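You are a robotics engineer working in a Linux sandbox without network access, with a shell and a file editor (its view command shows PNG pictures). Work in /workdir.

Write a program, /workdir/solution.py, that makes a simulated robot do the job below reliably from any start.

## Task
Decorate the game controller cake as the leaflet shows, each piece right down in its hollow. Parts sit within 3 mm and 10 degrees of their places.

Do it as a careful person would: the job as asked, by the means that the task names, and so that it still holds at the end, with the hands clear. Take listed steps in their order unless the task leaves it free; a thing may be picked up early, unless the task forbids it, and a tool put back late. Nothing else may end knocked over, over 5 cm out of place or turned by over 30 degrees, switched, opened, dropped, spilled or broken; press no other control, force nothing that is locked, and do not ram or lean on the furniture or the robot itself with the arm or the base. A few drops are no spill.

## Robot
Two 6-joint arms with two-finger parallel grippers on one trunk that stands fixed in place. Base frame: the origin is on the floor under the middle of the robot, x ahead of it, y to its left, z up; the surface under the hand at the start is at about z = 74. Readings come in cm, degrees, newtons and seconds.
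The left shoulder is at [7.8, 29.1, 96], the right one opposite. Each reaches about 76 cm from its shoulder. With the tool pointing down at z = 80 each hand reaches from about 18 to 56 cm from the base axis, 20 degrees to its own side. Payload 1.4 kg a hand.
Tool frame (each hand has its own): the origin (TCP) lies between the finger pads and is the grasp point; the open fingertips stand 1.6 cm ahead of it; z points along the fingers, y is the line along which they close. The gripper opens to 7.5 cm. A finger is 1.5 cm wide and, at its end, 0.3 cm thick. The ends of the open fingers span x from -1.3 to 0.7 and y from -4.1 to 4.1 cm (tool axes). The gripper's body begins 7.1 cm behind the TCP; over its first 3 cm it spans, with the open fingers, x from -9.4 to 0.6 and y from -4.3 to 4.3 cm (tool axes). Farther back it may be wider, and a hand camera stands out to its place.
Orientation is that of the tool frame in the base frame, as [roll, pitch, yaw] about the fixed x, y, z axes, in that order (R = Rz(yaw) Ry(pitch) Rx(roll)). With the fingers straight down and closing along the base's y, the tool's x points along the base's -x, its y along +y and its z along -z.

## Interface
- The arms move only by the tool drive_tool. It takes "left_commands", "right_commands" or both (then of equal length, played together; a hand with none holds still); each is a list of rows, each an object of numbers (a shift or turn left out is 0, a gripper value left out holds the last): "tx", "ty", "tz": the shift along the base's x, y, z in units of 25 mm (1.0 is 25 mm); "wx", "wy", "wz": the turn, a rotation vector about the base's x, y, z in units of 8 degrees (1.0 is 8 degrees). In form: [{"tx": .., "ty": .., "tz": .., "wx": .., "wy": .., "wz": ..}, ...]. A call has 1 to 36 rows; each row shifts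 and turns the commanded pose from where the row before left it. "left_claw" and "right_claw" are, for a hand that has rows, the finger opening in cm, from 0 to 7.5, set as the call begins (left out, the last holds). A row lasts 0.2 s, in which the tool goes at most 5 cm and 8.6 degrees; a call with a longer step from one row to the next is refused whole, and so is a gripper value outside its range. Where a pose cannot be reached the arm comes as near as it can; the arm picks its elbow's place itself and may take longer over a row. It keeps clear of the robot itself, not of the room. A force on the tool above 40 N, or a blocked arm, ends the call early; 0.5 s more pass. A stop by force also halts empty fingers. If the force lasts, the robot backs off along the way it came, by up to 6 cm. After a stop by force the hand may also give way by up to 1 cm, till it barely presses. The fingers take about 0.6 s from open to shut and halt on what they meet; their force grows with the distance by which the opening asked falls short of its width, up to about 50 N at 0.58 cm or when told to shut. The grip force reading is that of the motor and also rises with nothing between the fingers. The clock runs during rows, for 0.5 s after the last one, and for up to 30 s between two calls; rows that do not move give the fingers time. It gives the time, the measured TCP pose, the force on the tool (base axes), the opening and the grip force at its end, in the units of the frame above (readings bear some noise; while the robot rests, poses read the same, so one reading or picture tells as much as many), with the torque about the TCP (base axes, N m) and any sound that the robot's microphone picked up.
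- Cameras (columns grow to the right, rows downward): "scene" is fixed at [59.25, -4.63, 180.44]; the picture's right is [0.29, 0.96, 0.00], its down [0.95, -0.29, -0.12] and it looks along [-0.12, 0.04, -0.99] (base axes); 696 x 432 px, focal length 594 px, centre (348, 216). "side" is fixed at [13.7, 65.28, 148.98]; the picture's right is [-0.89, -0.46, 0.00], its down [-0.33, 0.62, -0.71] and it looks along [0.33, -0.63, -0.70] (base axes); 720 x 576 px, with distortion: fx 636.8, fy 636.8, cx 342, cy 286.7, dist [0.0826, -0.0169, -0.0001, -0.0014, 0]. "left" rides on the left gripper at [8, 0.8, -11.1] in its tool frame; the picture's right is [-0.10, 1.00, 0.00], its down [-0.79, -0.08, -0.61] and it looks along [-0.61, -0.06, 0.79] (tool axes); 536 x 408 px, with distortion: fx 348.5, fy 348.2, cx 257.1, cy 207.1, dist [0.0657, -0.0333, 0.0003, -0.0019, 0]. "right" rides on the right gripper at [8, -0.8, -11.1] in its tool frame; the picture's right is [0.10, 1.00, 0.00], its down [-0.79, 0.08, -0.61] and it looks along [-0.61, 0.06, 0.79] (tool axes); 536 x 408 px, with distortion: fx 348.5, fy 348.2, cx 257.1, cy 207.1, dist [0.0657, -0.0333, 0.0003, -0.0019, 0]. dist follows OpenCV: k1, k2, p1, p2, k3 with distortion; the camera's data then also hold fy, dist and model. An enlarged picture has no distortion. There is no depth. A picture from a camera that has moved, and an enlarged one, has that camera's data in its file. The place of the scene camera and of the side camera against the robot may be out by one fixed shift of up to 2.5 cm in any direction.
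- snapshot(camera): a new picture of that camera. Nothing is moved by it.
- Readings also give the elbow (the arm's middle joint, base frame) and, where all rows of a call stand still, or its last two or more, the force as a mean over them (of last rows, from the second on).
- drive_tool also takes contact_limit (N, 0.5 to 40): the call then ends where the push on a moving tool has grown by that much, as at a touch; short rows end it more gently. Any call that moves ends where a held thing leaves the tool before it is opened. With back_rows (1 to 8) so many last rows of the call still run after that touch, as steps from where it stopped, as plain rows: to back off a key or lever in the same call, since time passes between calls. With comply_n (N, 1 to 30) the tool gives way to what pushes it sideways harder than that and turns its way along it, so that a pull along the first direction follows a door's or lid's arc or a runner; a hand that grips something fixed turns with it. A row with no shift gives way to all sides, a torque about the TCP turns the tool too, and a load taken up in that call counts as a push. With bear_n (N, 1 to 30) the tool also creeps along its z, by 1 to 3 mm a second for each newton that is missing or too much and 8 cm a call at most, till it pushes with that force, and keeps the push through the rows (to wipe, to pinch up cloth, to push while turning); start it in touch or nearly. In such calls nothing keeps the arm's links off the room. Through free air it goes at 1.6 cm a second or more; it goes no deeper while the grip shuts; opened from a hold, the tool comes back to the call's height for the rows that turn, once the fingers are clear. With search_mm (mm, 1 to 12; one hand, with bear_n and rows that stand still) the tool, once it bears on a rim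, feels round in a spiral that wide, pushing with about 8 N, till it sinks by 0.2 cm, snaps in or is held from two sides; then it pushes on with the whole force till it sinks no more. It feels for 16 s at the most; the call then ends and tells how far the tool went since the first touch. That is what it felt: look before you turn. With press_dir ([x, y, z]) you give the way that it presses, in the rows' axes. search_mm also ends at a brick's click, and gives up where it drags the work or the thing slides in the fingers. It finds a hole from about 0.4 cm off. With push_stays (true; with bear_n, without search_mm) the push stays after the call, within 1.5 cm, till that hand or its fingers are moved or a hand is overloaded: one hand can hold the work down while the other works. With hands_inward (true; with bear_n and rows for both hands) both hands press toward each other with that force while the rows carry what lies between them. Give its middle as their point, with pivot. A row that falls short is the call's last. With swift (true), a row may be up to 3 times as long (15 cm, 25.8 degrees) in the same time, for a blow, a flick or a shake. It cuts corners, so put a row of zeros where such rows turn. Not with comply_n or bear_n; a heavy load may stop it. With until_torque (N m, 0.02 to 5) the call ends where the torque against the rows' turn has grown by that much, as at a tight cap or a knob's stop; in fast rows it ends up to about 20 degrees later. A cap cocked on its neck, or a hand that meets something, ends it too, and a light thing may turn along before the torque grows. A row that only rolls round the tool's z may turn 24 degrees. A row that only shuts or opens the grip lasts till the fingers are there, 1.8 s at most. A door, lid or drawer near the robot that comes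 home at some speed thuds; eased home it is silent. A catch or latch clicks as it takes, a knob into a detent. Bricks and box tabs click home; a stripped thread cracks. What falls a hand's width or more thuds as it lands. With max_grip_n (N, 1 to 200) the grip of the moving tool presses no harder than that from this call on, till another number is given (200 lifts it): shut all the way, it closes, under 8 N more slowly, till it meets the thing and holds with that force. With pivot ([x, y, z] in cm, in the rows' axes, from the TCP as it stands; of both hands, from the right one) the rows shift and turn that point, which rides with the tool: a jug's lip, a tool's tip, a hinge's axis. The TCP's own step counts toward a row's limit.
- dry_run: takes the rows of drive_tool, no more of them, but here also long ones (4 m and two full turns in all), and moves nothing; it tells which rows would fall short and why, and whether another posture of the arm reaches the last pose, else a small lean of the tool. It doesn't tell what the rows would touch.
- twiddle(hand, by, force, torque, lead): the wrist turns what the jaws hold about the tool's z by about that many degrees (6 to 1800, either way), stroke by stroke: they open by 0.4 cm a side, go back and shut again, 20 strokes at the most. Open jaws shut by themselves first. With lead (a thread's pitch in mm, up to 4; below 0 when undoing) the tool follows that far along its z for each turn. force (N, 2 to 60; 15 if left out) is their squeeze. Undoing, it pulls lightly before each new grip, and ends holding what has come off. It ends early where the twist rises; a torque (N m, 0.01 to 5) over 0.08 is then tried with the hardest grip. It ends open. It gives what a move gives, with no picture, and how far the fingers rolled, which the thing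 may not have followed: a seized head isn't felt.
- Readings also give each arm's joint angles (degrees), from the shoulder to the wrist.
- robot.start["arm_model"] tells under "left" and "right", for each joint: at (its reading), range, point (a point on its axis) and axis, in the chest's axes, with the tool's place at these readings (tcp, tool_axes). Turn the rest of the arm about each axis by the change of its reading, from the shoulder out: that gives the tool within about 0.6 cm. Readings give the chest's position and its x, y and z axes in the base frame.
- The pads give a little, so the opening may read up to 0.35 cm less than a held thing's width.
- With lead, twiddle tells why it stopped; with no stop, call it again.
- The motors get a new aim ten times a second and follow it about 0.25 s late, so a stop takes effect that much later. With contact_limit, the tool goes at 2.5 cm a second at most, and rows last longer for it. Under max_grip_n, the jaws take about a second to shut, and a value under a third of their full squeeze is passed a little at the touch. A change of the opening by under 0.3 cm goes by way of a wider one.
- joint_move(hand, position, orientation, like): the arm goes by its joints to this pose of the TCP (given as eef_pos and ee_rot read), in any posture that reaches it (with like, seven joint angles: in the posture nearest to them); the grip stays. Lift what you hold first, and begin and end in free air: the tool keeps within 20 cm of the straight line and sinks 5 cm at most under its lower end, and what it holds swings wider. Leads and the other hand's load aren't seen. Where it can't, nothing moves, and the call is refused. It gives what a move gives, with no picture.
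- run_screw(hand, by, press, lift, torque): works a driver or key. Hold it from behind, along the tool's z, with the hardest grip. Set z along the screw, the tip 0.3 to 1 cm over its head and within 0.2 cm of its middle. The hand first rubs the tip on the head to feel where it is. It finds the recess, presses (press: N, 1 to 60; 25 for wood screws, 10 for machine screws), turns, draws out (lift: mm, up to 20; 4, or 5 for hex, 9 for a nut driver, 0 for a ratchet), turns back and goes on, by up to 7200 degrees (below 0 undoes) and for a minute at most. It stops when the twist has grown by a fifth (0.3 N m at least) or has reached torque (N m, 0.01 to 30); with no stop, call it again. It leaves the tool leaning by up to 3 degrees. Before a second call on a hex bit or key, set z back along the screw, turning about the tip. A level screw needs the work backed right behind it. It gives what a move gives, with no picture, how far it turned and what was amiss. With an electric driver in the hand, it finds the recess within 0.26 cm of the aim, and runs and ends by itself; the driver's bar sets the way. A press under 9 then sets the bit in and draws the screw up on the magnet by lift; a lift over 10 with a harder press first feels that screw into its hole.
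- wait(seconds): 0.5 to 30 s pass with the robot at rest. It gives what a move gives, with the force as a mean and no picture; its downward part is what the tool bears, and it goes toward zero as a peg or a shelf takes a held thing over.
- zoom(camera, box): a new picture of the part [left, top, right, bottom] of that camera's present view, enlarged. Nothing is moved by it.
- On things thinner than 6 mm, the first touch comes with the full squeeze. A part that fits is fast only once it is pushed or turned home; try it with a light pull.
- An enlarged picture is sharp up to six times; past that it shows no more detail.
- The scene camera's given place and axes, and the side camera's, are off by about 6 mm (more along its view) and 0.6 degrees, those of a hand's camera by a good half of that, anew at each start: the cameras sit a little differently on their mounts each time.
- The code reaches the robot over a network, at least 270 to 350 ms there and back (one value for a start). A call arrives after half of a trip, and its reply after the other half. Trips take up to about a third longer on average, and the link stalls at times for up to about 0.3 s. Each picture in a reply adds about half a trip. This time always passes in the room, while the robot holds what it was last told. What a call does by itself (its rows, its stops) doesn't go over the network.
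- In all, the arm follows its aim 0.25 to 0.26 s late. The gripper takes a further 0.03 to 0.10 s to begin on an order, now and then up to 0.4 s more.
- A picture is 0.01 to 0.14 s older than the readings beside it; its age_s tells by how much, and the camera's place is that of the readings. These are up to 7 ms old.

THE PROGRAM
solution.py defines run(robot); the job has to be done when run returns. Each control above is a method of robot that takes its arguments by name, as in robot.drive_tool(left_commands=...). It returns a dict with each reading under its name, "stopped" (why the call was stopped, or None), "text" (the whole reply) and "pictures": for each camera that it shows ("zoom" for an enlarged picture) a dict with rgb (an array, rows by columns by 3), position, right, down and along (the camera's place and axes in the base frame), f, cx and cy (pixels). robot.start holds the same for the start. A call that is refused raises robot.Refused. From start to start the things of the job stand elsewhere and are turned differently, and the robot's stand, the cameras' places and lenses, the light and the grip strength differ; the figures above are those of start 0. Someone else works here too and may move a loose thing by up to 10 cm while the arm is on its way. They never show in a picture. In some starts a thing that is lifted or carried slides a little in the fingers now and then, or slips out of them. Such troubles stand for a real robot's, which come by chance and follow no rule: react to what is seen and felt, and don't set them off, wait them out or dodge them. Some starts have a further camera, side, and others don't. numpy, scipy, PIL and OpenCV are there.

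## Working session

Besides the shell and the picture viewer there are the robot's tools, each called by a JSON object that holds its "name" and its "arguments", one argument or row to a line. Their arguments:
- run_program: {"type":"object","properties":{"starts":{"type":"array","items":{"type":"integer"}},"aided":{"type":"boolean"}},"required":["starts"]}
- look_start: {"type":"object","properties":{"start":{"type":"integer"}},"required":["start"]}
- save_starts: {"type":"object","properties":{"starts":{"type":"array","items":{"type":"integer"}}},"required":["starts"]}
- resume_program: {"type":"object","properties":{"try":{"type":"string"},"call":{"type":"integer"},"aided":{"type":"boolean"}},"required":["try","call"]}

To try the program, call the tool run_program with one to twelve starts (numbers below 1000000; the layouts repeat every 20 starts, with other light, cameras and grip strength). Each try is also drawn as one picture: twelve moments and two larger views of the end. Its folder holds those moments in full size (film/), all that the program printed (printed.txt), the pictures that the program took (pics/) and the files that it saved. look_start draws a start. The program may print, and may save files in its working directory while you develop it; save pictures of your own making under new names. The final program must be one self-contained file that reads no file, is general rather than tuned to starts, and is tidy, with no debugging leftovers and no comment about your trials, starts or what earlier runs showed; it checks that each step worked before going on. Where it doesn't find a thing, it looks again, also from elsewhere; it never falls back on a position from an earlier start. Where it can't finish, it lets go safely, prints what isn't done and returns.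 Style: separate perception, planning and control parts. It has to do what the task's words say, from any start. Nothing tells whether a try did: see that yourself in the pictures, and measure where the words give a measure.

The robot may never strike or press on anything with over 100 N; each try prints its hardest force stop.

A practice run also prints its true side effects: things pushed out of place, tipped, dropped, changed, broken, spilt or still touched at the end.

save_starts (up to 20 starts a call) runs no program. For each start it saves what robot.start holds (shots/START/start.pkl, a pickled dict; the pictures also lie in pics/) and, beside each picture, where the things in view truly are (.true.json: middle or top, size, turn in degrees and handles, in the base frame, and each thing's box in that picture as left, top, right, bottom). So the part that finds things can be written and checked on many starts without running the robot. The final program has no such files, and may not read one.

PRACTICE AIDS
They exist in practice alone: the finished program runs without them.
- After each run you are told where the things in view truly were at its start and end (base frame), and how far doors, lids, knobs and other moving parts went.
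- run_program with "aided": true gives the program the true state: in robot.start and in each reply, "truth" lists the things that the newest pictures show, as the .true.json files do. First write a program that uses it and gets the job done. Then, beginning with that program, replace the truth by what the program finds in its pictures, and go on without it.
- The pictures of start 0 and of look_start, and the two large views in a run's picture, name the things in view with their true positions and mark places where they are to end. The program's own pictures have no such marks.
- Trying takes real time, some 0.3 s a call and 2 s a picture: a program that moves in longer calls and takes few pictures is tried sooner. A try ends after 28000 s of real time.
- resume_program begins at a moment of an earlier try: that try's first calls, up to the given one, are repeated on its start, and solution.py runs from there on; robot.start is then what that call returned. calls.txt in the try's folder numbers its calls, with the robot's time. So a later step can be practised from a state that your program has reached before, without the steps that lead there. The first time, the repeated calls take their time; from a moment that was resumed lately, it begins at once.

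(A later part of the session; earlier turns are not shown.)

{"name": "run_program", "arguments": {
  "starts": [103,109,119,110,111,116]
}}

```text
start 103: the program ran to its end; ended at 924 s after 494 calls; force stops 0; side effects: none; picture: runs/032_start103/film.png
truly, at the start (base frame, cm): controller cake middle [46.6, 4.4, 77.0], turned -178.0 degrees; pink sugar button middle [52.2, -11.6, 75.9], turned 118.0 degrees; green sugar button middle [38.0, -10.5, 75.0], turned -31.0 degrees; yellow sugar button middle [55.4, -26.8, 75.0], turned 63.0 degrees; orange sugar button middle [60.1, -26.4, 75.0], turned -31.0 degrees; sugar cross middle [53.4, 53.0, 74.9], turned -43.0 degrees; sugar bar middle [44.7, 49.4, 74.9], turned -8.0 degrees; chocolate thumb stick middle [36.1, 30.5, 76.4], turned 93.0 degrees; sugar bar middle [36.4, 19.6, 74.9], turned 62.0 degrees; chocolate thumb stick middle [62.3, 21.7, 76.4], turned 30.0 degrees; red sugar button middle [46.5, -20.5, 75.9], turned 90.0 degrees; stick board middle [51.5, 34.6, 75.4], turned -88.0 degrees; button board middle [51.5, -16.5, 74.5], turned -90.0 degrees
truly, at the end (base frame, cm): controller cake middle [46.6, 4.4, 77.0], turned -178.0 degrees; pink sugar button middle [38.1, -0.7, 80.3], turned -126.0 degrees; green sugar button middle [35.4, 1.6, 80.3], turned 3.0 degrees; yellow sugar button middle [37.7, 4.1, 80.4], turned 98.0 degrees; orange sugar button middle [40.3, 1.7, 80.3], turned -143.0 degrees; sugar cross middle [55.4, 2.4, 80.3], turned -88.0 degrees; sugar bar middle [44.7, 0.8, 80.3], turned 2.0 degrees; chocolate thumb stick middle [42.5, 6.6, 80.4], turned 60.0 degrees; sugar bar middle [48.7, 0.9, 80.3], turned 4.0 degrees; chocolate thumb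 stick middle [50.6, 6.9, 80.4], turned 13.0 degrees; red sugar button middle [46.5, -20.5, 75.9], turned 90.0 degrees; stick board middle [51.5, 34.6, 75.4], turned -88.0 degrees; button board middle [51.5, -16.5, 74.5], turned -90.0 degrees
[146] All pieces are in place.

start 109: the program ran to its end; ended at 1317 s after 664 calls; force stops 0; side effects: none; picture: runs/032_start109/film.png
truly, at the start (base frame, cm): controller cake middle [40.4, 13.5, 77.0], turned 172.0 degrees; pink sugar button middle [46.0, -5.7, 75.0], turned 5.0 degrees; green sugar button middle [52.2, -20.1, 75.9], turned -171.0 degrees; yellow sugar button middle [63.1, -23.5, 75.0], turned 86.0 degrees; orange sugar button middle [53.3, -23.8, 75.9], turned -111.0 degrees; sugar cross middle [63.7, 46.7, 74.9], turned -35.0 degrees; sugar bar middle [47.9, 47.7, 75.9], turned -47.0 degrees; chocolate thumb stick middle [56.7, 51.4, 76.4], turned -128.0 degrees; sugar bar middle [46.0, 29.9, 75.4], turned -56.0 degrees; chocolate thumb stick middle [34.7, 35.1, 76.4], turned -145.0 degrees; red sugar button middle [46.5, -20.5, 75.9], turned 90.0 degrees; stick board middle [51.5, 39.5, 75.4], turned -90.0 degrees; button board middle [51.5, -16.5, 74.5], turned -90.0 degrees
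truly, at the end (base frame, cm): controller cake middle [40.4, 13.5, 77.0], turned 172.0 degrees; pink sugar button middle [31.0, 9.8, 80.3], turned 99.0 degrees; green sugar button middle [28.9, 12.7, 80.3], turned 115.0 degrees; yellow sugar button middle [31.6, 14.8, 80.4], turned 52.0 degrees; orange sugar button middle [33.8, 11.9, 80.3], turned 101.0 degrees; sugar cross middle [48.8, 9.9, 80.3], turned -8.0 degrees; sugar bar middle [38.1, 10.1, 80.3], turned -8.0 degrees; chocolate thumb stick middle [36.8, 16.4, 80.4], turned -176.0 degrees; sugar bar middle [42.0, 9.6, 80.3], turned -6.0 degrees; chocolate thumb stick middle [44.8, 15.3, 80.4], turned -157.0 degrees; red sugar button middle [46.5, -20.5, 75.9], turned 90.0 degrees; stick board middle [51.5, 39.5, 75.4], turned -90.0 degrees; button board middle [51.5, -16.5, 74.5], turned -90.0 degrees
[56] cross: the cross is no longer where it was
[162] stick: there is no clear way for the left arm
[185] All pieces are in place.

start 119: the program ran to its end; ended at 1076 s after 566 calls; force stops 0; side effects: none; picture: runs/032_start119/film.png
truly, at the start (base frame, cm): controller cake middle [51.5, 11.5, 77.0], turned -90.0 degrees; pink sugar button middle [40.0, -10.7, 75.0], turned 13.0 degrees; green sugar button middle [56.1, -28.7, 74.9], turned 105.0 degrees; yellow sugar button middle [51.9, -15.7, 75.9], turned -161.0 degrees; orange sugar button middle [44.0, -7.4, 75.0], turned -175.0 degrees; sugar cross middle [51.9, 42.3, 75.9], turned 175.0 degrees; sugar bar middle [64.8, 41.4, 74.9], turned 11.0 degrees; chocolate thumb stick middle [35.8, 21.8, 76.4], turned 18.0 degrees; sugar bar middle [41.1, 38.3, 75.4], turned 167.0 degrees; chocolate thumb stick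 middle [43.3, 51.6, 76.4], turned -125.0 degrees; red sugar button middle [47.5, -21.8, 75.9], turned 94.0 degrees; stick board middle [51.9, 39.1, 75.4], turned -92.0 degrees; button board middle [52.2, -17.4, 74.5], turned -86.0 degrees
truly, at the end (base frame, cm): controller cake middle [51.5, 11.5, 77.0], turned -90.0 degrees; pink sugar button middle [56.3, 2.7, 80.3], turned 19.0 degrees; green sugar button middle [53.8, 0.1, 80.3], turned -140.0 degrees; yellow sugar button middle [51.4, 2.6, 80.4], turned -154.0 degrees; orange sugar button middle [53.8, 5.2, 80.3], turned 136.0 degrees; sugar cross middle [53.9, 20.3, 80.3], turned -180.0 degrees; sugar bar middle [55.1, 9.5, 80.3], turned -91.0 degrees; chocolate thumb stick middle [49.0, 15.6, 80.4], turned 18.0 degrees; sugar bar middle [55.0, 13.5, 80.3], turned -92.0 degrees; chocolate thumb stick middle [49.0, 7.6, 80.4], turned 166.0 degrees; red sugar button middle [47.5, -21.8, 75.9], turned 94.0 degrees; stick board middle [51.9, 39.1, 75.4], turned -92.0 degrees; button board middle [52.2, -17.4, 74.5], turned -86.0 degrees
[161] All pieces are in place.

start 110: the program ran to its end; ended at 1023 s after 551 calls; force stops 0; side effects: none; picture: runs/032_start110/film.png
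truly, at the start (base frame, cm): controller cake middle [51.7, 2.3, 77.0], turned -85.0 degrees; pink sugar button middle [37.3, -18.3, 75.0], turned -141.0 degrees; green sugar button middle [36.1, -23.1, 75.0], turned 118.0 degrees; yellow sugar button middle [63.6, -32.3, 75.0], turned 5.0 degrees; orange sugar button middle [36.4, -3.5, 75.0], turned -151.0 degrees; sugar cross middle [43.9, 32.9, 75.9], turned 80.0 degrees; sugar bar middle [54.2, 35.2, 75.9], turned 95.0 degrees; chocolate thumb stick middle [61.8, 37.8, 76.4], turned -74.0 degrees; sugar bar middle [37.0, 22.4, 74.9], turned -137.0 degrees; chocolate thumb stick middle [63.0, 26.1, 76.4], turned -34.0 degrees; red sugar button middle [46.5, -30.5, 75.9], turned 90.0 degrees; button board middle [51.5, -26.5, 74.5], turned -90.0 degrees; stick board middle [51.5, 29.5, 75.4], turned -90.0 degrees; folded blue t-shirt middle [49.2, 77.1, 77.1], turned -89.0 degrees; folded navy t-shirt middle [49.5, 77.5, 75.0], turned -91.0 degrees
truly, at the end (base frame, cm): controller cake middle [48.8, 3.0, 77.0], turned -85.0 degrees; pink sugar button middle [54.3, -5.3, 80.3], turned -149.0 degrees; green sugar button middle [52.0, -8.1, 80.3], turned 119.0 degrees; yellow sugar button middle [49.3, -5.8, 80.4], turned 32.0 degrees; orange sugar button middle [51.7, -3.2, 80.3], turned -156.0 degrees; sugar cross middle [50.5, 12.0, 80.3], turned 94.0 degrees; sugar bar middle [52.2, 5.2, 80.3], turned 95.0 degrees; chocolate thumb stick middle [46.1, 6.8, 80.4], turned -107.0 degrees; sugar bar middle [52.6, 1.3, 80.3], turned 94.0 degrees; chocolate thumb stick middle [46.7, -1.2, 80.4], turned -69.0 degrees; red sugar button middle [46.5, -30.5, 75.9], turned 90.0 degrees; stick board middle [51.4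, 29.5, 75.4], turned -90.0 degrees; button board middle [51.5, -26.5, 74.5], turned -90.0 degrees
[164] All pieces are in place.

start 111: the program ran to its end; ended at 1173 s after 621 calls; force stops 0; side effects: none; picture: runs/032_start111/film.png
truly, at the start (base frame, cm): controller cake middle [51.5, -8.5, 77.0], turned -90.0 degrees; pink sugar button middle [42.8, -39.9, 75.9], turned -170.0 degrees; green sugar button middle [59.6, -32.4, 75.9], turned -136.0 degrees; yellow sugar button middle [64.2, -39.9, 75.0], turned -143.0 degrees; orange sugar button middle [56.2, -26.4, 75.0], turned -178.0 degrees; sugar cross middle [63.6, 28.6, 74.9], turned 124.0 degrees; sugar bar middle [36.3, 6.8, 74.9], turned -99.0 degrees; chocolate thumb stick middle [39.1, 19.8, 76.4], turned 131.0 degrees; sugar bar middle [53.3, 29.6, 74.6], turned -9.0 degrees; chocolate thumb stick middle [46.2, 11.2, 77.4], turned -96.0 degrees; red sugar button middle [46.5, -40.5, 75.9], turned 90.0 degrees; folded blue t-shirt middle [49.2, 67.1, 77.1], turned -89.0 degrees; folded navy t-shirt middle [49.5, 67.5, 75.0], turned -91.0 degrees; button board middle [51.5, -36.5, 74.5], turned -90.0 degrees; stick board middle [51.5, 19.5, 75.4], turned -90.0 degrees
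truly, at the end (base frame, cm): controller cake middle [51.5, -8.5, 77.0], turned -90.0 degrees; pink sugar button middle [56.5, -17.2, 80.3], turned -144.0 degrees; green sugar button middle [53.8, -19.8, 80.3], turned -133.0 degrees; yellow sugar button middle [51.5, -17.3, 80.4], turned -138.0 degrees; orange sugar button middle [53.9, -14.8, 80.3], turned 51.0 degrees; sugar cross middle [53.8, 0.3, 80.3], turned 90.0 degrees; sugar bar middle [55.2, -6.6, 80.3], turned -90.0 degrees; chocolate thumb stick middle [49.2, -12.5, 80.4], turned 83.0 degrees; sugar bar middle [55.2, -10.6, 80.3], turned 90.0 degrees; chocolate thumb stick middle [49.0, -4.5, 80.4], turned -103.0 degrees; red sugar button middle [46.5, -40.5, 75.9], turned 90.0 degrees; button board middle [51.5, -36.5, 74.5], turned -90.0 degrees; stick board middle [51.5, 19.5, 75.4], turned -90.0 degrees
[172] All pieces are in place.

start 116: the program ran to its end; ended at 988 s after 516 calls; force stops 0; side effects: none; picture: runs/032_start116/film.png
truly, at the start (base frame, cm): controller cake middle [42.5, 1.3, 77.0], turned -80.0 degrees; pink sugar button middle [60.6, -38.5, 75.0], turned 73.0 degrees; green sugar button middle [59.4, -19.7, 75.9], turned -55.0 degrees; yellow sugar button middle [40.7, -21.4, 75.0], turned 9.0 degrees; orange sugar button middle [55.5, -34.3, 75.9], turned 11.0 degrees; sugar cross middle [47.5, 41.5, 74.9], turned -47.0 degrees; sugar bar middle [64.4, 28.7, 74.9], turned 171.0 degrees; chocolate thumb stick middle [39.1, 26.6, 76.4], turned -57.0 degrees; sugar bar middle [55.6, 41.3, 74.6], turned -121.0 degrees; chocolate thumb stick middle [45.2, 23.1, 77.4], turned -103.0 degrees; red sugar button middle [46.5, -30.5, 75.9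], turned 90.0 degrees; button board middle [51.5, -26.5, 74.5], turned -90.0 degrees; stick board middle [51.5, 29.5, 75.4], turned -90.0 degrees; folded blue t-shirt middle [49.2, 77.1, 77.1], turned -89.0 degrees; folded navy t-shirt middle [49.5, 77.5, 75.0], turned -91.0 degrees
truly, at the end (base frame, cm): controller cake middle [42.5, 1.3, 77.0], turned -80.0 degrees; pink sugar button middle [48.7, -6.6, 80.3], turned 109.0 degrees; green sugar button middle [46.8, -9.3, 80.3], turned -31.0 degrees; yellow sugar button middle [43.8, -7.4, 80.4], turned 41.0 degrees; orange sugar button middle [45.8, -4.5, 80.3], turned -106.0 degrees; sugar cross middle [43.4, 10.4, 80.3], turned 11.0 degrees; sugar bar middle [46.3, 0.0, 80.3], turned 99.0 degrees; chocolate thumb stick middle [39.4, 4.9, 80.4], turned -79.0 degrees; sugar bar middle [45.7, 4.0, 80.3], turned 98.0 degrees; chocolate thumb stick middle [40.7, -3.0, 80.4], turned -135.0 degrees; red sugar button middle [46.5, -30.5, 75.9], turned 90.0 degrees; button board middle [51.5, -26.5, 74.5], turned -90.0 degrees; stick board middle [51.5, 29.5, 75.4], turned -90.0 degrees
[152] All pieces are in place.
```

```bash
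cd /workdir && for r in runs/032_*; do echo "== $r"; grep -E "MISSED|SHORT|DRY|STOPPED|SOUND|NO VIEW|SEARCH|FOLLOW|CAKE MOVED|!!!|LAYOVER|UNCLEAR" $r/log.txt | cut -c1-220; done
```

```text
== runs/032_start103
[146|420] !!! All pieces are in place.
== runs/032_start109
[56|130] !!! cross: the cross is no longer where it was
[96|255]   MISSED [-0.19 -0.21 -0.66]
[105|278] dest [31.25 -7.25 74.91] tilt 90 LAYOVER bend 107 lean 23
[120|330] dest [31.25 -7.25 74.91] tilt 90 LAYOVER bend 109 lean 1
[144|417] dest [36.62 45.03 76.63] tilt 142 LAYOVER bend 101 lean 10
[150|441] dest [36.77 45.1  76.63] tilt 142 LAYOVER bend 101 lean 10
[156|462] dest [36.68 45.08 76.63] tilt 142 LAYOVER bend 101 lean 10
[162|484] dest [36.5  45.   75.49] tilt 89 LAYOVER bend 65 lean -36
[162|484] !!! stick: there is no clear way for the left arm
[162|485] dest [36.5  45.   75.49] tilt 89 LAYOVER bend 113 lean -36
[185|562] !!! All pieces are in place.
== runs/032_start110
[45|103] FOLLOW CAKE [-2.71  0.57  0.    0.    0.   -0.  ]
[84|225]   MISSED [-0.21  0.02 -0.57]
[88|234]   MISSED [-0.3   0.03 -0.96]
[127|357]   MISSED [-0.34 -0.1  -0.89]
[164|477] !!! All pieces are in place.
== runs/032_start111
[80|214] dest [31.25  7.25 74.74] tilt 13 LAYOVER bend 79 lean -34
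[108|322] dest [31.25  7.25 74.76] tilt 90 LAYOVER bend 49 lean 1
[122|387]   MISSED [ 0.01 -0.42 -0.29]
[172|535] !!! All pieces are in place.
== runs/032_start116
[78|203] dest [32.   51.75 74.99] tilt 167 LAYOVER bend 99 lean -36
[152|439] !!! All pieces are in place.
== runs/032_start119
[44|98] locate green button [ 55.57 -30.09  74.74] tilt 0 s[0.9 0.8] UNCLEAR el [56, 33] [ 0.  -0.1]
[99|268] dest [ 35.75 -13.5   74.79] tilt 90 LAYOVER bend 105 lean 2
[118|332] dest [31.   -7.   74.91] tilt 103 LAYOVER bend 61 lean -26
[161|481] !!! All pieces are in place.
```

View /workdir/runs/032_start109/film.png

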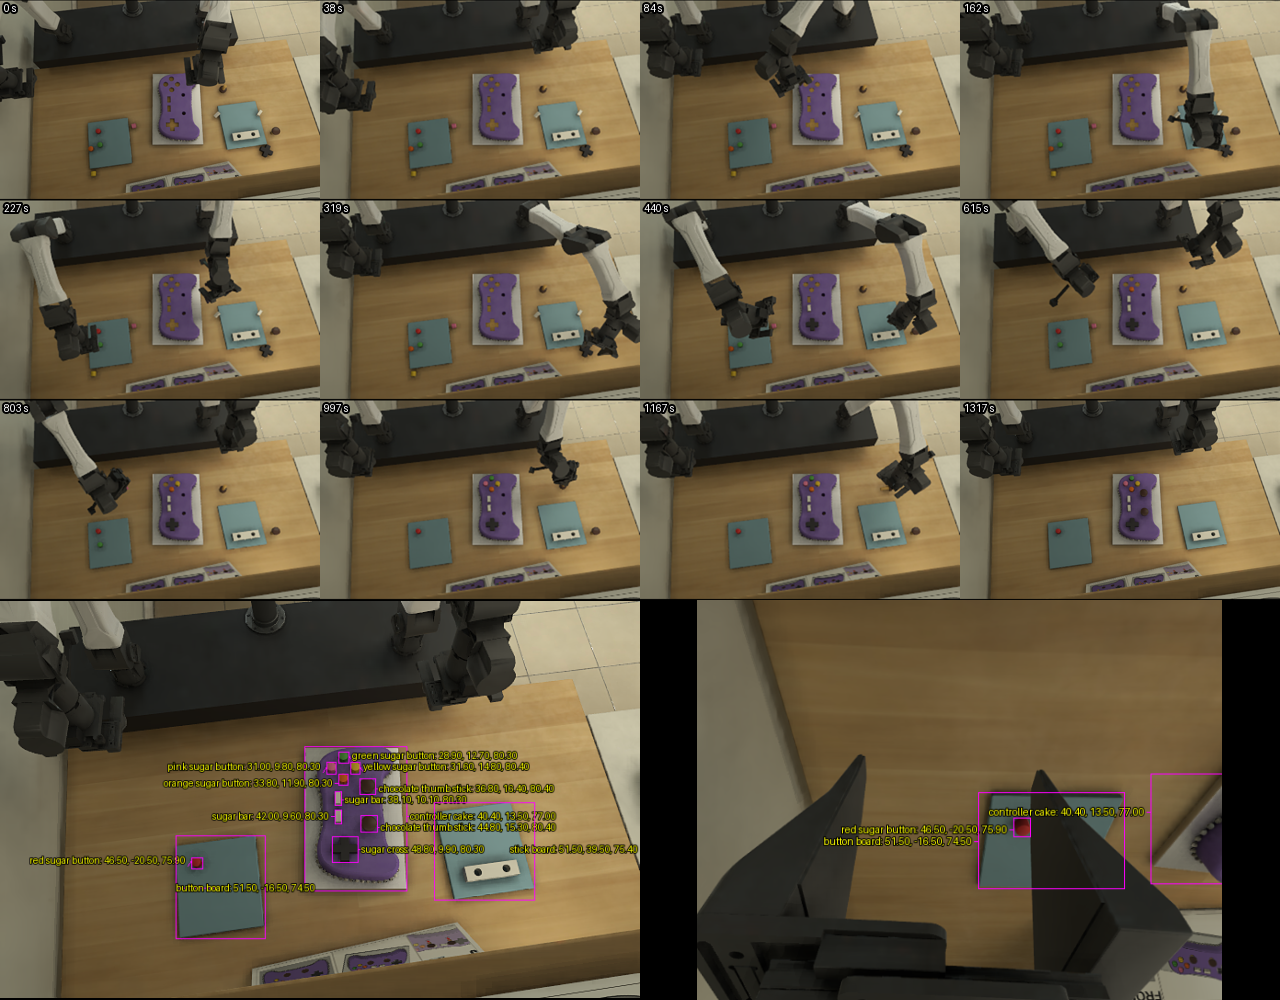

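```bash
cd /workdir && sed -n '/^\[14[0-9]|/,$p' runs/032_start109/log.txt | cut -c1-200 | head -120
```

```text
[141|407] seated? green button [0.   0.09 0.01] [ 0.3 -0.3  0.8] [0.89 0.9 ] 107
[141|407] ===== stick t 1320 cpu 63 sim 909
[142|410]   aim_at [ 0.03 -0.04  0.05] [-0.1  0.1  0.1] s [0.91] 139
[143|412]   aim_at [ 0.01 -0.02 -0.04] [-0.1 -0.2  0.5] s [0.83] 225
[143|414]     trim [ 0.19  0.13 -0.03] -> [-0.05  0.04 -0.06]
[143|415]   shut left 1.31 lean 53 tips 1.70
[144|417]   check_hold [-0.09  0.06  0.03] [-3.8 -3.1 -0.1] s [0.8] 147
[144|417] dest [36.62 45.03 76.63] tilt 142 LAYOVER bend 101 lean 10
[145|421]   check_hold [ 0.06  0.04 -0.07] [-1.4  2.   0.2] s [0.79] 146
[145|423]   pressed [ 0.11  0.05 -0.25]
[147|431] locate stick [34.75 44.13 76.3 ] tilt 180 s[0.81 0.65] clear el [71, 28] 
[148|434]   aim_at [0.07 0.13 0.02] [-0.1  0.2 -0.2] s [0.95] 142
[149|436]   aim_at [ 0.1  -0.03  0.02] [-0.1  0.1 -0.5] s [0.84] 224
[149|438]     trim [-0.    0.08 -0.08] -> [0.03 0.05 0.01]
[149|439]   shut left 1.34 lean 52 tips 1.62
[150|441]   check_hold [-0.01 -0.08  0.03] [ 4.3 -1.9  0. ] s [0.72] 144
[150|441] dest [36.77 45.1  76.63] tilt 142 LAYOVER bend 101 lean 10
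[151|443]   check_hold [-0.02  0.01 -0.01] [-1.4  2.7  0.2] s [0.81] 145
[151|445]   pressed [ 0.01 -0.12 -0.27]
[153|453] locate stick [35.08 44.77 76.31] tilt 180 s[0.82 0.69] clear el [70, 28] 
[154|456]   aim_at [0.08 0.16 0.06] [-0.  -0.   0.2] s [0.95] 142
[155|458]   aim_at [ 0.   -0.1   0.03] [ 0.4 -0.  -0.1] s [0.8] 226
[155|459]     trim [ 0.07 -0.   -0.02] -> [ 0.07 -0.   -0.02]
[155|460]   shut left 1.29 lean 52 tips 1.71
[156|462]   check_hold [-0.01 -0.09  0.01] [ 4.  -1.1  0.3] s [0.67] 144
[156|462] dest [36.68 45.08 76.63] tilt 142 LAYOVER bend 101 lean 10
[157|464]   check_hold [ 0.03  0.01 -0.03] [-0.8  1.3  0.3] s [0.78] 144
[157|466]   pressed [ 0.02 -0.1  -0.25]
[159|474] locate stick [34.93 44.28 76.31] tilt 180 s[0.82 0.66] clear el [71, 28] 
[160|477]   aim_at [ 0.04  0.02 -0.02] [-0.   0.2 -0. ] s [0.95] 136
[161|479]   aim_at [ 0.07  0.05 -0.01] [-0.1  0.  -0. ] s [0.83] 224
[161|481]     trim [-0.12 -0.1  -0.18] -> [ 0.04 -0.04 -0.06]
[161|482]   shut left 1.31 lean 53 tips 1.63
[162|484]   check_hold [-0.05 -0.1   0.03] [-1.1  1.4  0. ] s [0.83] 148
[162|484] dest [36.5  45.   75.49] tilt 89 LAYOVER bend 65 lean -36
[162|484] !!! stick: there is no clear way for the left arm
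[162|485] dest [36.5  45.   75.49] tilt 89 LAYOVER bend 113 lean -36
[163|488]   check_hold [-0.   -0.02 -0.07] [-2.7  0.1  0.5] s [0.82] 146
[163|490]   pressed [-0.08 -0.11 -0.24]
[165|498] locate stick [36.24 45.01 75.12] tilt 76 s[0.86 0.8 ] clear el [64, 29] 
[166|501]   aim_at [-0.02 -0.35 -0.03] [ 0.3 -0.  -0.3] s [0.78] 222
[167|503]   aim_at [-0.    0.1  -0.01] [-0.1 -0.2  0.2] s [0.76] 218
[167|506]     trim [-0.18 -0.23 -0.12] -> [-0.02 -0.09 -0.05]
[167|507]   shut left 3.07 lean -29 tips 0.68
[168|509]   check_hold [ 0.04 -0.05 -0.09] [-0.  -0.2  0.7] s [0.7] 208
[168|509] dest [44.56 14.63 80.6 ] tilt 0 IN bend 121 lean 46
[170|515]   measure [-0.28  0.14  0.18] [-0. -0.  0.] s [0.75 0.79] 228
[170|515]     over seat [ 0.45 -0.27  3.83] tilt 0.8 yaw -29.9
[170|520]     line_up [ 1.42 -0.77  0.83] -> [ 0.02 -0.03 -0.04] 5
[172|522]   measure [-0.02  0.01  0.  ] [-0.1  0.1  0. ] s [0.72 0.63] 223
[172|522]     over seat [-0.18  0.01  2.59] tilt 0.4 yaw -28.9
[172|522]     line_up [ 0.04 -0.03 -0.07] -> [ 0.04 -0.03 -0.07] 0
[172|523]   dip 1.29 sunk [ 0.09 -0.07  0.47] F [-2.6, 0.2, -0.5]
[172|525]   ENTERED [-0.1   0.04  1.96]
[173|528]     rims left [0. 0. 0.] 0.70/16 0.72/15 doubt 0.06
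[174|529] seated? stick [0.06 0.   0.02] [ 0.1 -0.4  0.9] [0.78 0.68] 146
[174|529] ===== stick t 1837 cpu 109 sim 1245
[175|533]   aim_at [ 0.14  0.01 -0.13] [0.1 0.1 0.3] s [0.88] 202
[176|535]   aim_at [-0.02  0.12  0.01] [ 0.  -0.2 -0.2] s [0.89] 206
[176|536]     trim [-0.02  0.07  0.14] -> [-0.02  0.07  0.14]
[176|537]   shut left 3.09 lean 30 tips 3.33
[177|539]   check_hold [-0.05  0.    0.04] [ 1.   0.5 -0. ] s [0.94] 188
[177|539] dest [36.66 15.89 80.6 ] tilt 0 IN bend 121 lean 30
[179|543]   measure [-0.06  0.04  0.05] [ 0.2  0.1 -0.1] s [0.85 0.91] 197
[179|543]     over seat [-0.11 -0.15  3.82] tilt 0.5 yaw 39.6
[179|545]     line_up [ 0.8  -0.56  0.22] -> [-0.01  0.03  0.04] 2
[181|547]   measure [-0.05  0.02  0.03] [-0.1  0.  -0. ] s [0.82 0.76] 193
[181|547]     over seat [-0.45  0.11  2.76] tilt 1.0 yaw 41.4
[181|547]     line_up [-0.01  0.02  0.03] -> [-0.01  0.02  0.03] 0
[181|548]   dip 1.46 sunk [0.1  0.01 0.56] F [-2.9, 1.3, -2.0]
[181|550]   ENTERED [-0.02  0.03  1.98]
[183|554] seated? stick [-0.02 -0.03  0.01] [0.1 0.  0.1] [0.89 0.75] 128
[184|558]     rims left [-0.06  0.07  0.08] 0.80/27 0.80/27 doubt 0.01
[185|562] seated? cross [-0.01 -0.01 -0.01] [ 0.  -0.1 -0. ] [0.89 0.9 ] 101
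[185|562] seated? bar [-0.01  0.    0.03] [-0.6  0.3  2. ] [0.83 0.79] 56
[185|562] seated? bar [0.01 0.   0.02] [-0.2  0.3  0.5] [0.85 0.82] 59
[185|562] seated? orange button [-0.   -0.03  0.02] [ 0.5 -0.4  0.1] [0.46 0.8 ] 35
[185|562] seated? yellow button [ 0.01  0.02 -0.02] [ 0.1 -0.1 -0. ] [0.   0.83] 27
[185|562] seated? pink button [ 0.    0.01 -0.02] [ 0.2 -0.1  0.1] [0.   0.85] 29
[185|562] seated? green button [-0.02  0.01 -0.01] [ 0.3  0.4 -0.1] [0.   0.84] 31
[185|562] seated? stick [-0.01  0.02 -0.05] [ 0.2  0.9 -0.1] [0.82 0.83] 94
[185|562] seated? stick [-0.02  0.05 -0.06] [0.2 0.3 0.2] [0.84 0.84] 111
[185|562] !!! All pieces are in place.
[185|562] end t 1930 cpu 112
```

```bash
cd /workdir && cat src/g_planning.py
```

```text
# =====================================================================================================================
# Planning: where an arm can stand, how it gets there, from where it looks, and how it holds a piece.
# =====================================================================================================================

OPEN = 7.5
PICK_GAP, RELEASE_GAP = 0.65, 0.3  # between each open finger and the piece
TRAVEL_GAP, CRUISE_GAP = 1.5, 2.5  # between a travelling arm and the things, at the ends of its way and in between
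ARM_GAP, WALL_GAP = 4.5, 1.0  # between the arms; what a link keeps in addition from a wall
HOVER = 0.8  # how far over its hollow a piece is lined up
REGRASP_COST = 6.0


def balls(body, angles):
    """Middles and radii of balls that hold the arm; those of the links come first."""
    joints = body.kinematics.joints(angles)
    links = [joints[..., :3, :] + part * np.diff(joints, axis=-2) for part in (1 / 3, 2 / 3, 1)]
    middles = np.concatenate(links + [carry(body.tool(angles), HAND_BALLS[:, :3])], -2)
    return middles, np.r_[[LINK_RADIUS] * 9, HAND_BALLS[:, 3]]


def gap_between(first, second):
    distances = np.linalg.norm(first[0][..., None, :] - second[0], axis=-1)
    return (distances - first[1][:, None] - second[1]).min((-2, -1))


def path_along(start, corners, step):
    """Joint angles on the straight ways from the start through the corners, at most this angle apart."""
    legs = [np.linspace(a, b, int(np.abs(b - a).max() / step) + 2)[1:] for a, b in zip([start, *corners], corners)]
    return np.vstack([start, *legs])


def raised(angles, height):
    """Angles at which the tool is about so much higher and turned alike."""
    return angles + height / 42 * np.array([0, -1, 0, 1, 0, 0])


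def over(limit, value):
    return np.maximum(value - limit, 0)


def looking_down(elevation, unlike=(), angle=50, axis=EZ):
    """Cost of a view that should be near, so many degrees over the plane across an axis, and unlike some others."""
    def cost(rays, distances):
        alike = sum((over(angle_between(rays, ray) / DEG, angle) / 15) ** 2 for ray in unlike)
        return ((np.arcsin(np.abs(0.9999 * rays @ axis)) / DEG - elevation) / 10) ** 2 + distances / 6 + alike
    return cost


def looking_along(direction, distance):
    """Cost of a view that should have this direction and distance."""
    def cost(rays, distances):
        return (angle_between(rays, direction) / (12 * DEG)) ** 2 + ((distances - distance) / 6) ** 2
    return cost


@dataclass
class Grasps:
    """Ways to hold a piece."""

    tools: np.ndarray  # poses of the tool in the piece's frame
    widths: np.ndarray
    bulks: np.ndarray  # in the tool's frame, the direction toward any part of the piece that is wider than that
    costs: np.ndarray

    def __getitem__(self, index):
        return Grasps(self.tools[index], self.widths[index], self.bulks[index], self.costs[index])


def on_pad(points, margin):
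    near, far = finger_section(points[..., 2])[:2]
    return (points[..., 2] < FINGER[0, 0] - margin) & (points[..., 0] < near - margin) & (points[..., 0] > far + margin)


@cache
def grasps_of(shape):
    """All grasps in which the pads cover enough of a pinch and meet nothing else of the piece."""
    found = []
    for pinch in shape.pinches:
        face = lattice(*(np.unique(np.linspace(-half, half, 21)) for half in (pinch.half[0], 0, pinch.half[1])))
        bites = lattice(np.unique(pinch.half[0] * np.array([-0.7, 0, 0.7])), [0],
                        pinch.half[1] * np.array([-1, -0.7, -0.35, 0, 0.35, 0.7, 1]))
        inner = [carry(inverse(pinch.frame), (part[:, None] * t + part * (1 - t)).reshape(-1, 3))
                 for part in shape.parts for t in (0.5, 0.8)]
        wider = [point * [1, 0, 1] for point in np.vstack(inner) if abs(point[1]) > pinch.width / 2 + 0.05]
        wider = np.unique(np.round(wider, 1), axis=0)
        bulk = unit(wider.reshape(-1, 3).sum(0))
        symmetry = np.sum(np.isclose(shape.alike @ pinch.frame[:3, 1::2], pinch.frame[:3, 1::2]).all((1, 2)))
        for rotation in about(1, np.arange(0, 360 / symmetry - 3, 7.5) * DEG):
            tools = pose(rotation, bites - 1.15 * rotation[:, 2])
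            covered = on_pad(carry(inverse(tools), face), 0.05)
            spans = [np.linalg.norm(np.ptp(face[row], axis=0)) * (0.7 if pinch.half[0] else 1) if row.any() else 0
                     for row in covered]
            free = ~on_pad(carry(inverse(tools), wider.reshape(-1, 3)), -0.25).any(1)
            costs = pinch.cost + 5 * over(np.array(spans), 0.85) + 0.4 * np.abs(bites[:, 0])
            found += [(pinch.frame @ tool, pinch.width, bulk @ rotation, cost)
                      for tool, span, cost, clear in zip(tools, spans, costs, free) if clear and span > 0.38]
    return Grasps(*map(np.array, zip(*found)))


def levelled(shape, place):
    """The same place; a round shape is turned about its axis till its y is level."""
    if not shape.round or abs(place[2, 2]) > 0.999:
        return place
    return place @ pose(about(2, np.arctan2(place[2, 1], place[2, 0])))


def gripped(shape, relative):
    """The pose in the tool's frame that a piece takes when the flat pads close on it at this pose."""
    closing = relative[1, :3]
    largest = np.abs(closing) == np.abs(closing).max()
    axis = unit(closing * ([1, 1, 0] if shape.round and not largest[2] else largest))
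    way = np.cross(relative[:3, :3] @ axis, EY)
    return pose(turn(unit(way) * np.arcsin(np.linalg.norm(way))) @ relative[:3, :3], relative[:3, 3] * [1, 0, 1])


@dataclass
class Stances:
    """For each grasp, the best joint angles at which it holds a piece at some place, that place, and their cost."""

    costs: np.ndarray
    angles: np.ndarray
    places: np.ndarray


class Planner:
    """Plans among what a scene holds, leaving out the piece that is being handled."""

    MARGINS = (0, 0.25, 0.5, 0.75, 1.25, 2, 3, 4)

    def __init__(self, scene, piece=None):
        self.scene, self.piece = scene, piece
        heights = scene.heights(piece)
        self.layers = [cv2.dilate(heights, disc(margin / CELL)) for margin in self.MARGINS]
        self.walls = distances_from(heights > scene.table + 30)

    def clearance(self, points):
        """How far points are from the things under and beside them, up to the widest margin."""
        index, height = np.ravel_multi_index(cells(points), PLAN.shape[:2]), np.float32(points[..., 2])
        gap = np.minimum(height - self.layers[0].take(index), self.MARGINS[-1])
        for layer, margin in zip(self.layers[1:], self.MARGINS):
            gap = np.minimum(gap, np.maximum(height - layer.take(index), margin + CELL / 2))
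        return gap

    def gaps(self, body, angles, openings):
        """Clearance of the fingertips, and of the rest of the arm, which needs more the farther back it is."""
        gaps = self.clearance(carry(body.tool(angles), gripper_points(openings)))
        gaps = gaps - 0.04 * over(2, np.linalg.norm(gripper_points(0), axis=-1))
        links = self.walls[cells(body.kinematics.joints(angles))].min(-1) - LINK_RADIUS - WALL_GAP
        return gaps[..., :TIP_POINTS].min(-1), np.minimum(gaps[..., TIP_POINTS:].min(-1), links)

    def headroom(self, arm, path):
        """Clearance of the arm and its load along a path, as if the whole table were as high as the cake."""
        tools = arm.body.tool(path)
        points = carry(tools, np.r_[gripper_points(arm.opening), arm.load_points()])
        return np.min([*self.gaps(arm.body, path, arm.opening), points[..., 2].min(-1) - self.scene.cake[2, 3],
                       self.clearance(points[:, len(GRIPPER_SURFACE[0]) - 1:]).min(-1)], 0)

    def ascent(self, arm, angles):
        """Joint angles on the way up from these till the arm is free to travel.

        The way is straight as far as the joints allow that with ease, and goes on about the shoulder.
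        """
        kinematics, heights = arm.kinematics, np.arange(0.5, 14, 0.5)[:, None]
        path = arm.body.angles(shifted(arm.body.tool(angles), heights * EZ))
        easy = (kinematics.room(path) > -0.5 * DEG) & ((path[:, 2] - kinematics.crank > 33 * DEG) | (heights[:, 0] < 3))
        count = np.argmin(np.r_[easy, False])
        path = np.vstack([angles, path[:count]])
        path = kinematics.limited(np.vstack([path, raised(path[-1], heights[:len(heights) - count])]))
        return path[:1 + np.argmax(np.r_[self.headroom(arm, path)[:-1] > TRAVEL_GAP + 0.2, True])]

    def is_clear(self, arm, path, margin):
        """Whether a path keeps off the other arm, and off the things by a margin that narrows only toward its ends."""
        gap, room, places = self.headroom(arm, path), arm.kinematics.room(path), arm.body.tool(path)[:, :2, 3]
        runs = np.linalg.norm(places[:, None] - places[[0, -1]], axis=-1)
        needed = np.minimum(np.minimum(gap[[0, -1]], TRAVEL_GAP) - 0.1 + 0.15 * runs, margin).min(1)
        from_other = gap_between(balls(arm.body, path), balls(arm.other.body, arm.other.angles))
        return (np.all(gap >= needed) and room.min() >= min(0, room[0], room[-1]) - 1e-6
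                and from_other.min() >= min(ARM_GAP, from_other[0] - 0.3))

    def routes(self, arm, goal):
        """Corners of the clear ways to the goal: first those with room to spare, and of these the lowest."""
        start = arm.angles
        ways = [[goal]] + [[raised(start, up), raised(goal, down), goal] for up, down in
                           sorted(itertools.product((0, 3, 6, 10, 15), repeat=2), key=sum)[1:]]
        for up, down in itertools.product((0, 5, 12), repeat=2):
            first, last = raised(start, up), raised(goal, down)
            swung = [np.r_[arm.home[0], angles[1:]] for angles in (first, last)]
            ways += [[first, arm.home, last, goal], [first, *swung, last, goal]]
        return (corners for margin in (CRUISE_GAP, TRAVEL_GAP) for corners in map(arm.kinematics.limited, ways)
                if self.is_clear(arm, path_along(start, corners, 1.2 * DEG), margin))

    def viewpoints(self, arm, target, radius, cost, others):
        """Joint angles from which the arm's camera sees a target of this radius, the best first.

        The cost is a function of the directions of view and of the distances. `others` are the other arm's angles.
        """
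        body, toward = arm.body, target - arm.body.kinematics.base
        headings = np.arctan2(toward[1], toward[0]) + np.arange(-105, 106, 15) * DEG
        rotations = about(2, headings)[:, None] @ about(1, np.arange(15, -50, -7.5) * DEG) @ Kinematics.DOWN
        looks = unit([(0, -0.33, 1), (0.35, -0.36, 1), (-0.35, -0.36, 1), (0, -0.05, 1)][:3 + (arm.opening > 7)])
        choices = itertools.product(rotations.reshape(-1, 3, 3), looks, (19, 23, 28, 34, 42, 50))
        rotations, looks, distances = map(np.array, zip(*choices))
        rays = (rotations @ body.mount[:3, :3] @ looks[..., None])[..., 0]
        angles = body.angles(pose(rotations, target - distances[:, None] * rays - rotations @ body.mount[:3, 3]))
        room = body.kinematics.room(angles)
        costs = (cost(rays, distances) + np.abs(looks[:, 0]) + 0.5 * np.abs(angles - arm.angles).max(-1)
                 + np.exp(-room / (6 * DEG)))
        order = np.argsort(np.where(room > 2.5 * DEG, costs, np.inf))[:min(900, np.sum(room > 2.5 * DEG))]
        angles, rays, costs = angles[order], rays[order], costs[order]
        line = target - rays[:, None] * (radius + np.arange(0.5, 19, 0.7))[:, None]
        middles, radii = balls(arm.other.body, others)
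        from_links, from_hand = (gap_between((line, np.zeros(line.shape[1])), (middles[some], radii[some]))
                                 for some in (slice(-4), slice(-3, None)))
        costs += 8 * over(np.minimum(self.clearance(line).min(1), from_links), 1.0) + 2 * over(from_hand, 0)
        free = self.headroom(arm, angles) > TRAVEL_GAP + 0.5
        free &= gap_between(balls(body, angles), (middles, radii)) > ARM_GAP + 2.5
        return angles[free][np.argsort(costs[free])]


class Handling(Planner):
    """Plans how one piece gets into one hollow, by way of the table where it needs a new grasp or the other hand."""

    def __init__(self, scene, arms, piece, hollow, tried):
        super().__init__(scene, piece)
        self.arms, self.hollow, self.shape, self.grasps = arms, hollow, piece.shape, grasps_of(piece.shape)
        self.tried = tried  # arms and their angles, which count as less good for another time

    def stances(self, arm, places, grasps, gap, exact=False):
        """The best stances for holding a piece at any of the places with the fingers this much apart from it.

        An exact stance is one for fine work, with a well bent elbow and the camera high enough to see.
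        """
        body, kinematics = arm.body, arm.body.kinematics
        places = (np.reshape(places, (-1, 1, 4, 4)) @ pose(self.shape.alike)).reshape(-1, 4, 4)
        slants, downs = (places[:, 2, :3] @ grasps.tools[:, :3, axis].T for axis in (1, 2))
        which, grasp = np.nonzero((np.abs(slants) < np.sin(22 * DEG)) & (downs < -np.cos((48 if exact else 55) * DEG)))
        tools, openings = places[which] @ grasps.tools[grasp], np.minimum(grasps.widths[grasp] + 2 * gap, OPEN)
        keep = self.clearance(carry(tools, gripper_points(openings, 4))).min(-1, initial=1) > 0.12
        keep &= np.sum(tools[:, 2, :3] * grasps.bulks[grasp], 1) < 0.4
        which, grasp, tools, openings = which[keep], grasp[keep], tools[keep], openings[keep]
        angles, above = body.angles(tools), body.angles(shifted(tools, 4 * EZ))
        room = np.minimum(kinematics.room(angles), kinematics.room(above))
        keep = room > 2 * DEG
        which, grasp, angles, room, openings = which[keep], grasp[keep], angles[keep], room[keep], openings[keep]
        tips, rest = self.gaps(body, angles, openings)
        bend, lean = angles[:, 2] - kinematics.crank, np.arccos(np.minimum(-downs[which, grasp], 1))
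        costs = (4 * np.exp(-tips / 0.25) + 4 * np.exp(-rest / 0.4) + 2 * np.exp(-room / (6 * DEG))
                 + (slants[which, grasp] / 0.2) ** 2 + (1 + 2 * exact) * (over(bend, 50 * DEG) / (25 * DEG)) ** 2
                 + exact * (over(25 * DEG, lean) / (16 * DEG)) ** 2 + 0.3 * lean + 0.15 * np.abs(angles[:, 4:]).sum(1))
        costs += sum(2.5 * (np.abs(angles - used).max(1) < 10 * DEG) for user, used in self.tried if user is arm)
        (middles, radii), parked = balls(body, angles), balls(arm.other.body, arm.other.home)
        from_other = np.min([gap_between((middles + height * EZ, radii), parked) for height in (0, 5, 10)], 0)
        costs[(tips < 0.12) | (rest < 0.2) | (from_other < ARM_GAP + 0.5)] = np.inf
        count = len(grasps.costs)
        best = Stances(np.full(count, np.inf), np.zeros((count, 6)), np.zeros((count, 4, 4)))
        order = np.argsort(-costs)
        best.costs[grasp[order]], best.angles[grasp[order]] = costs[order], angles[order]
        best.places[grasp[order]] = places[which[order]]
        return best

    def insertions(self, arm, grasps):
        return self.stances(arm, shifted(self.scene.cake @ self.hollow.seat(), 0.25 * EZ), grasps, RELEASE_GAP, True)

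    def free_spots(self):
        """Points on the table or a board, clear of everything, within easy reach of one arm or of both."""
        heights, scene = self.layers[0], self.scene
        flat = (cv2.dilate(heights, disc(1)) - heights < 0.1) & (heights < scene.table + 1.1) & scene.open & scene.field
        space = distances_from(~flat | footprint(carry(scene.cake, TRAY)))
        merit = 2 * np.minimum(space, 6) + np.minimum(distances_from(heights > scene.table + 3), 13)
        merit, spots = np.where(space > self.shape.radius + 1.2, merit, -np.inf), []
        reaches = [np.abs(np.linalg.norm(PLAN - arm.body.kinematics.base[:2], axis=-1) - 34) for arm in self.arms]
        for reach in 2 * (reaches + [np.max(reaches, 0)]):
            index = np.unravel_index(np.argmax(merit - 0.7 * reach), merit.shape)
            if np.isfinite(merit[index]):
                spots.append(np.r_[PLAN[index], heights[index]])
                merit = np.where(np.linalg.norm(PLAN - PLAN[index], axis=-1) < 7, -np.inf, merit)
        return spots

    def layovers(self):
        """Poses in which the piece can be left, each followed by leaning poses that fall into it, and their costs."""
        shape, spots, found = self.shape, self.free_spots(), []
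        for number, rest in enumerate(shape.rests[:3 if shape is BAR else 2]):
            rotations = yaws(12) @ raising(rest)
            wobbly = number == (0 if shape is STICK else 2)  # it stands on its end
            for spot, rotation in itertools.product(spots, rotations[distinct(shape, rotations, 10 * DEG)]):
                axes = [axis for axis in rotation.T[:2] if abs(axis[2]) < 0.1 and not wobbly]
                leans = [turn(way * 13 * DEG * axis) @ rotation for axis in axes for way in (-1, 1)]
                leaning = np.array([rotation, *leans])
                found.append((pose(leaning, spot + shape.drop(leaning)[:, None] * EZ), REGRASP_COST * (1 + wobbly)))
        return found

    def puts(self, arm, places, grasps):
        """Stances for leaving the piece at a layover: level if that is as easy, else leaning."""
        level, leaning = (self.stances(arm, some, grasps, PICK_GAP) for some in (places[:1], places[1:]))
        better = leaning.costs + 1 < level.costs
        return level.costs, Stances(np.where(better, leaning.costs + 1, level.costs),
                                    np.where(better[:, None], leaning.angles, level.angles),
                                    np.where(better[:, None, None], leaning.places, level.places))

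    @cached_property
    def direct(self):
        """For each arm and grasp, what it costs to put the piece straight into the hollow."""
        return np.array([self.insertions(arm, self.grasps).costs for arm in self.arms])

    @cached_property
    def prospects(self):
        """The layovers with what it costs from each till the piece is in, and that cost for each arm and grasp."""
        layovers, onward = self.layovers(), self.direct
        if not layovers:
            return [], onward
        both = [[self.puts(arm, places, self.grasps) for arm in self.arms] for places, _ in layovers]
        picks, puts = np.moveaxis([[(pick, put.costs) for pick, put in row] for row in both], 2, 0)
        for _ in range(3):
            values = np.array([cost for _, cost in layovers]) + (picks + self.grasps.costs + onward).min((1, 2))
            onward = np.minimum(self.direct, (puts + values[:, None, None]).min(0))
        return [(places, value) for (places, _), value in zip(layovers, values) if np.isfinite(value)], onward

    def choose_grasp(self):
        """The arm, its angles and the grasp that leads to the hollow most easily; None if none does."""
        place = levelled(self.shape, self.piece.pose)
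        askew = [nudged(place, np.r_[0, 0, 0, tilt * way + 5 * DEG * EZ * (index % 2)])
                 for tilt in (7 * DEG, 14 * DEG) for index, way in enumerate(yaws(10)[:, :, 0])]
        for places in (place, askew):
            picks = [self.stances(arm, places, self.grasps, PICK_GAP) for arm in self.arms]
            start = np.array([pick.costs for pick in picks]) + self.grasps.costs
            if start.min() < 8:
                break
        totals = start + self.direct
        if totals.min() > start.min() + 2 * REGRASP_COST:
            totals = start + self.prospects[1]
        number, grasp = np.unravel_index(np.argmin(totals), totals.shape)
        if np.isfinite(totals.min()):
            return self.arms[number], picks[number].angles[grasp], self.grasps[[grasp]]
        return None

    def choose_destination(self, arm, may_insert):
        """Where the arm should take what it holds: its angles, the piece's pose, and whether that is the hollow."""
        held = replace(arm.grasp, tools=inverse(arm.hold)[None])
        best = insertion = self.insertions(arm, held)
        cost = best.costs[0] if may_insert else np.inf
        if cost > 2 * REGRASP_COST:
            for places, value in self.prospects[0]:
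                _, put = self.puts(arm, places, held)
                if put.costs[0] + value < cost:
                    best, cost = put, put.costs[0] + value
        return (best.angles[0], best.places[0], best is insertion) if np.isfinite(cost) else (*self.refuge(arm), False)

    def refuge(self, arm):
        """The arm's angles and the piece's pose for leaving it anyhow on a free spot, as low as the fingers allow."""
        options = []
        for spot in self.free_spots():
            toward = spot - arm.kinematics.base
            rotation = about(2, np.arctan2(toward[1], toward[0])) @ about(1, -10 * DEG) @ Kinematics.DOWN
            lowest = (np.r_[arm.load_points(), gripper_points(0, 4) + 0.3 * EZ] @ rotation[2]).min()
            tool = pose(rotation, spot - lowest * EZ)
            angles = arm.body.angles(tool)
            if arm.kinematics.room(angles) > 0:
                merit = min(self.gaps(arm.body, angles, OPEN)[1], 1) - 0.01 * np.linalg.norm(toward)
                options.append((merit, angles, tool @ arm.hold))
        if not options:
            raise Setback(f"there is nowhere to put the {self.piece.name}")
        return max(options, key=lambda option: option[0])[1:]
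```

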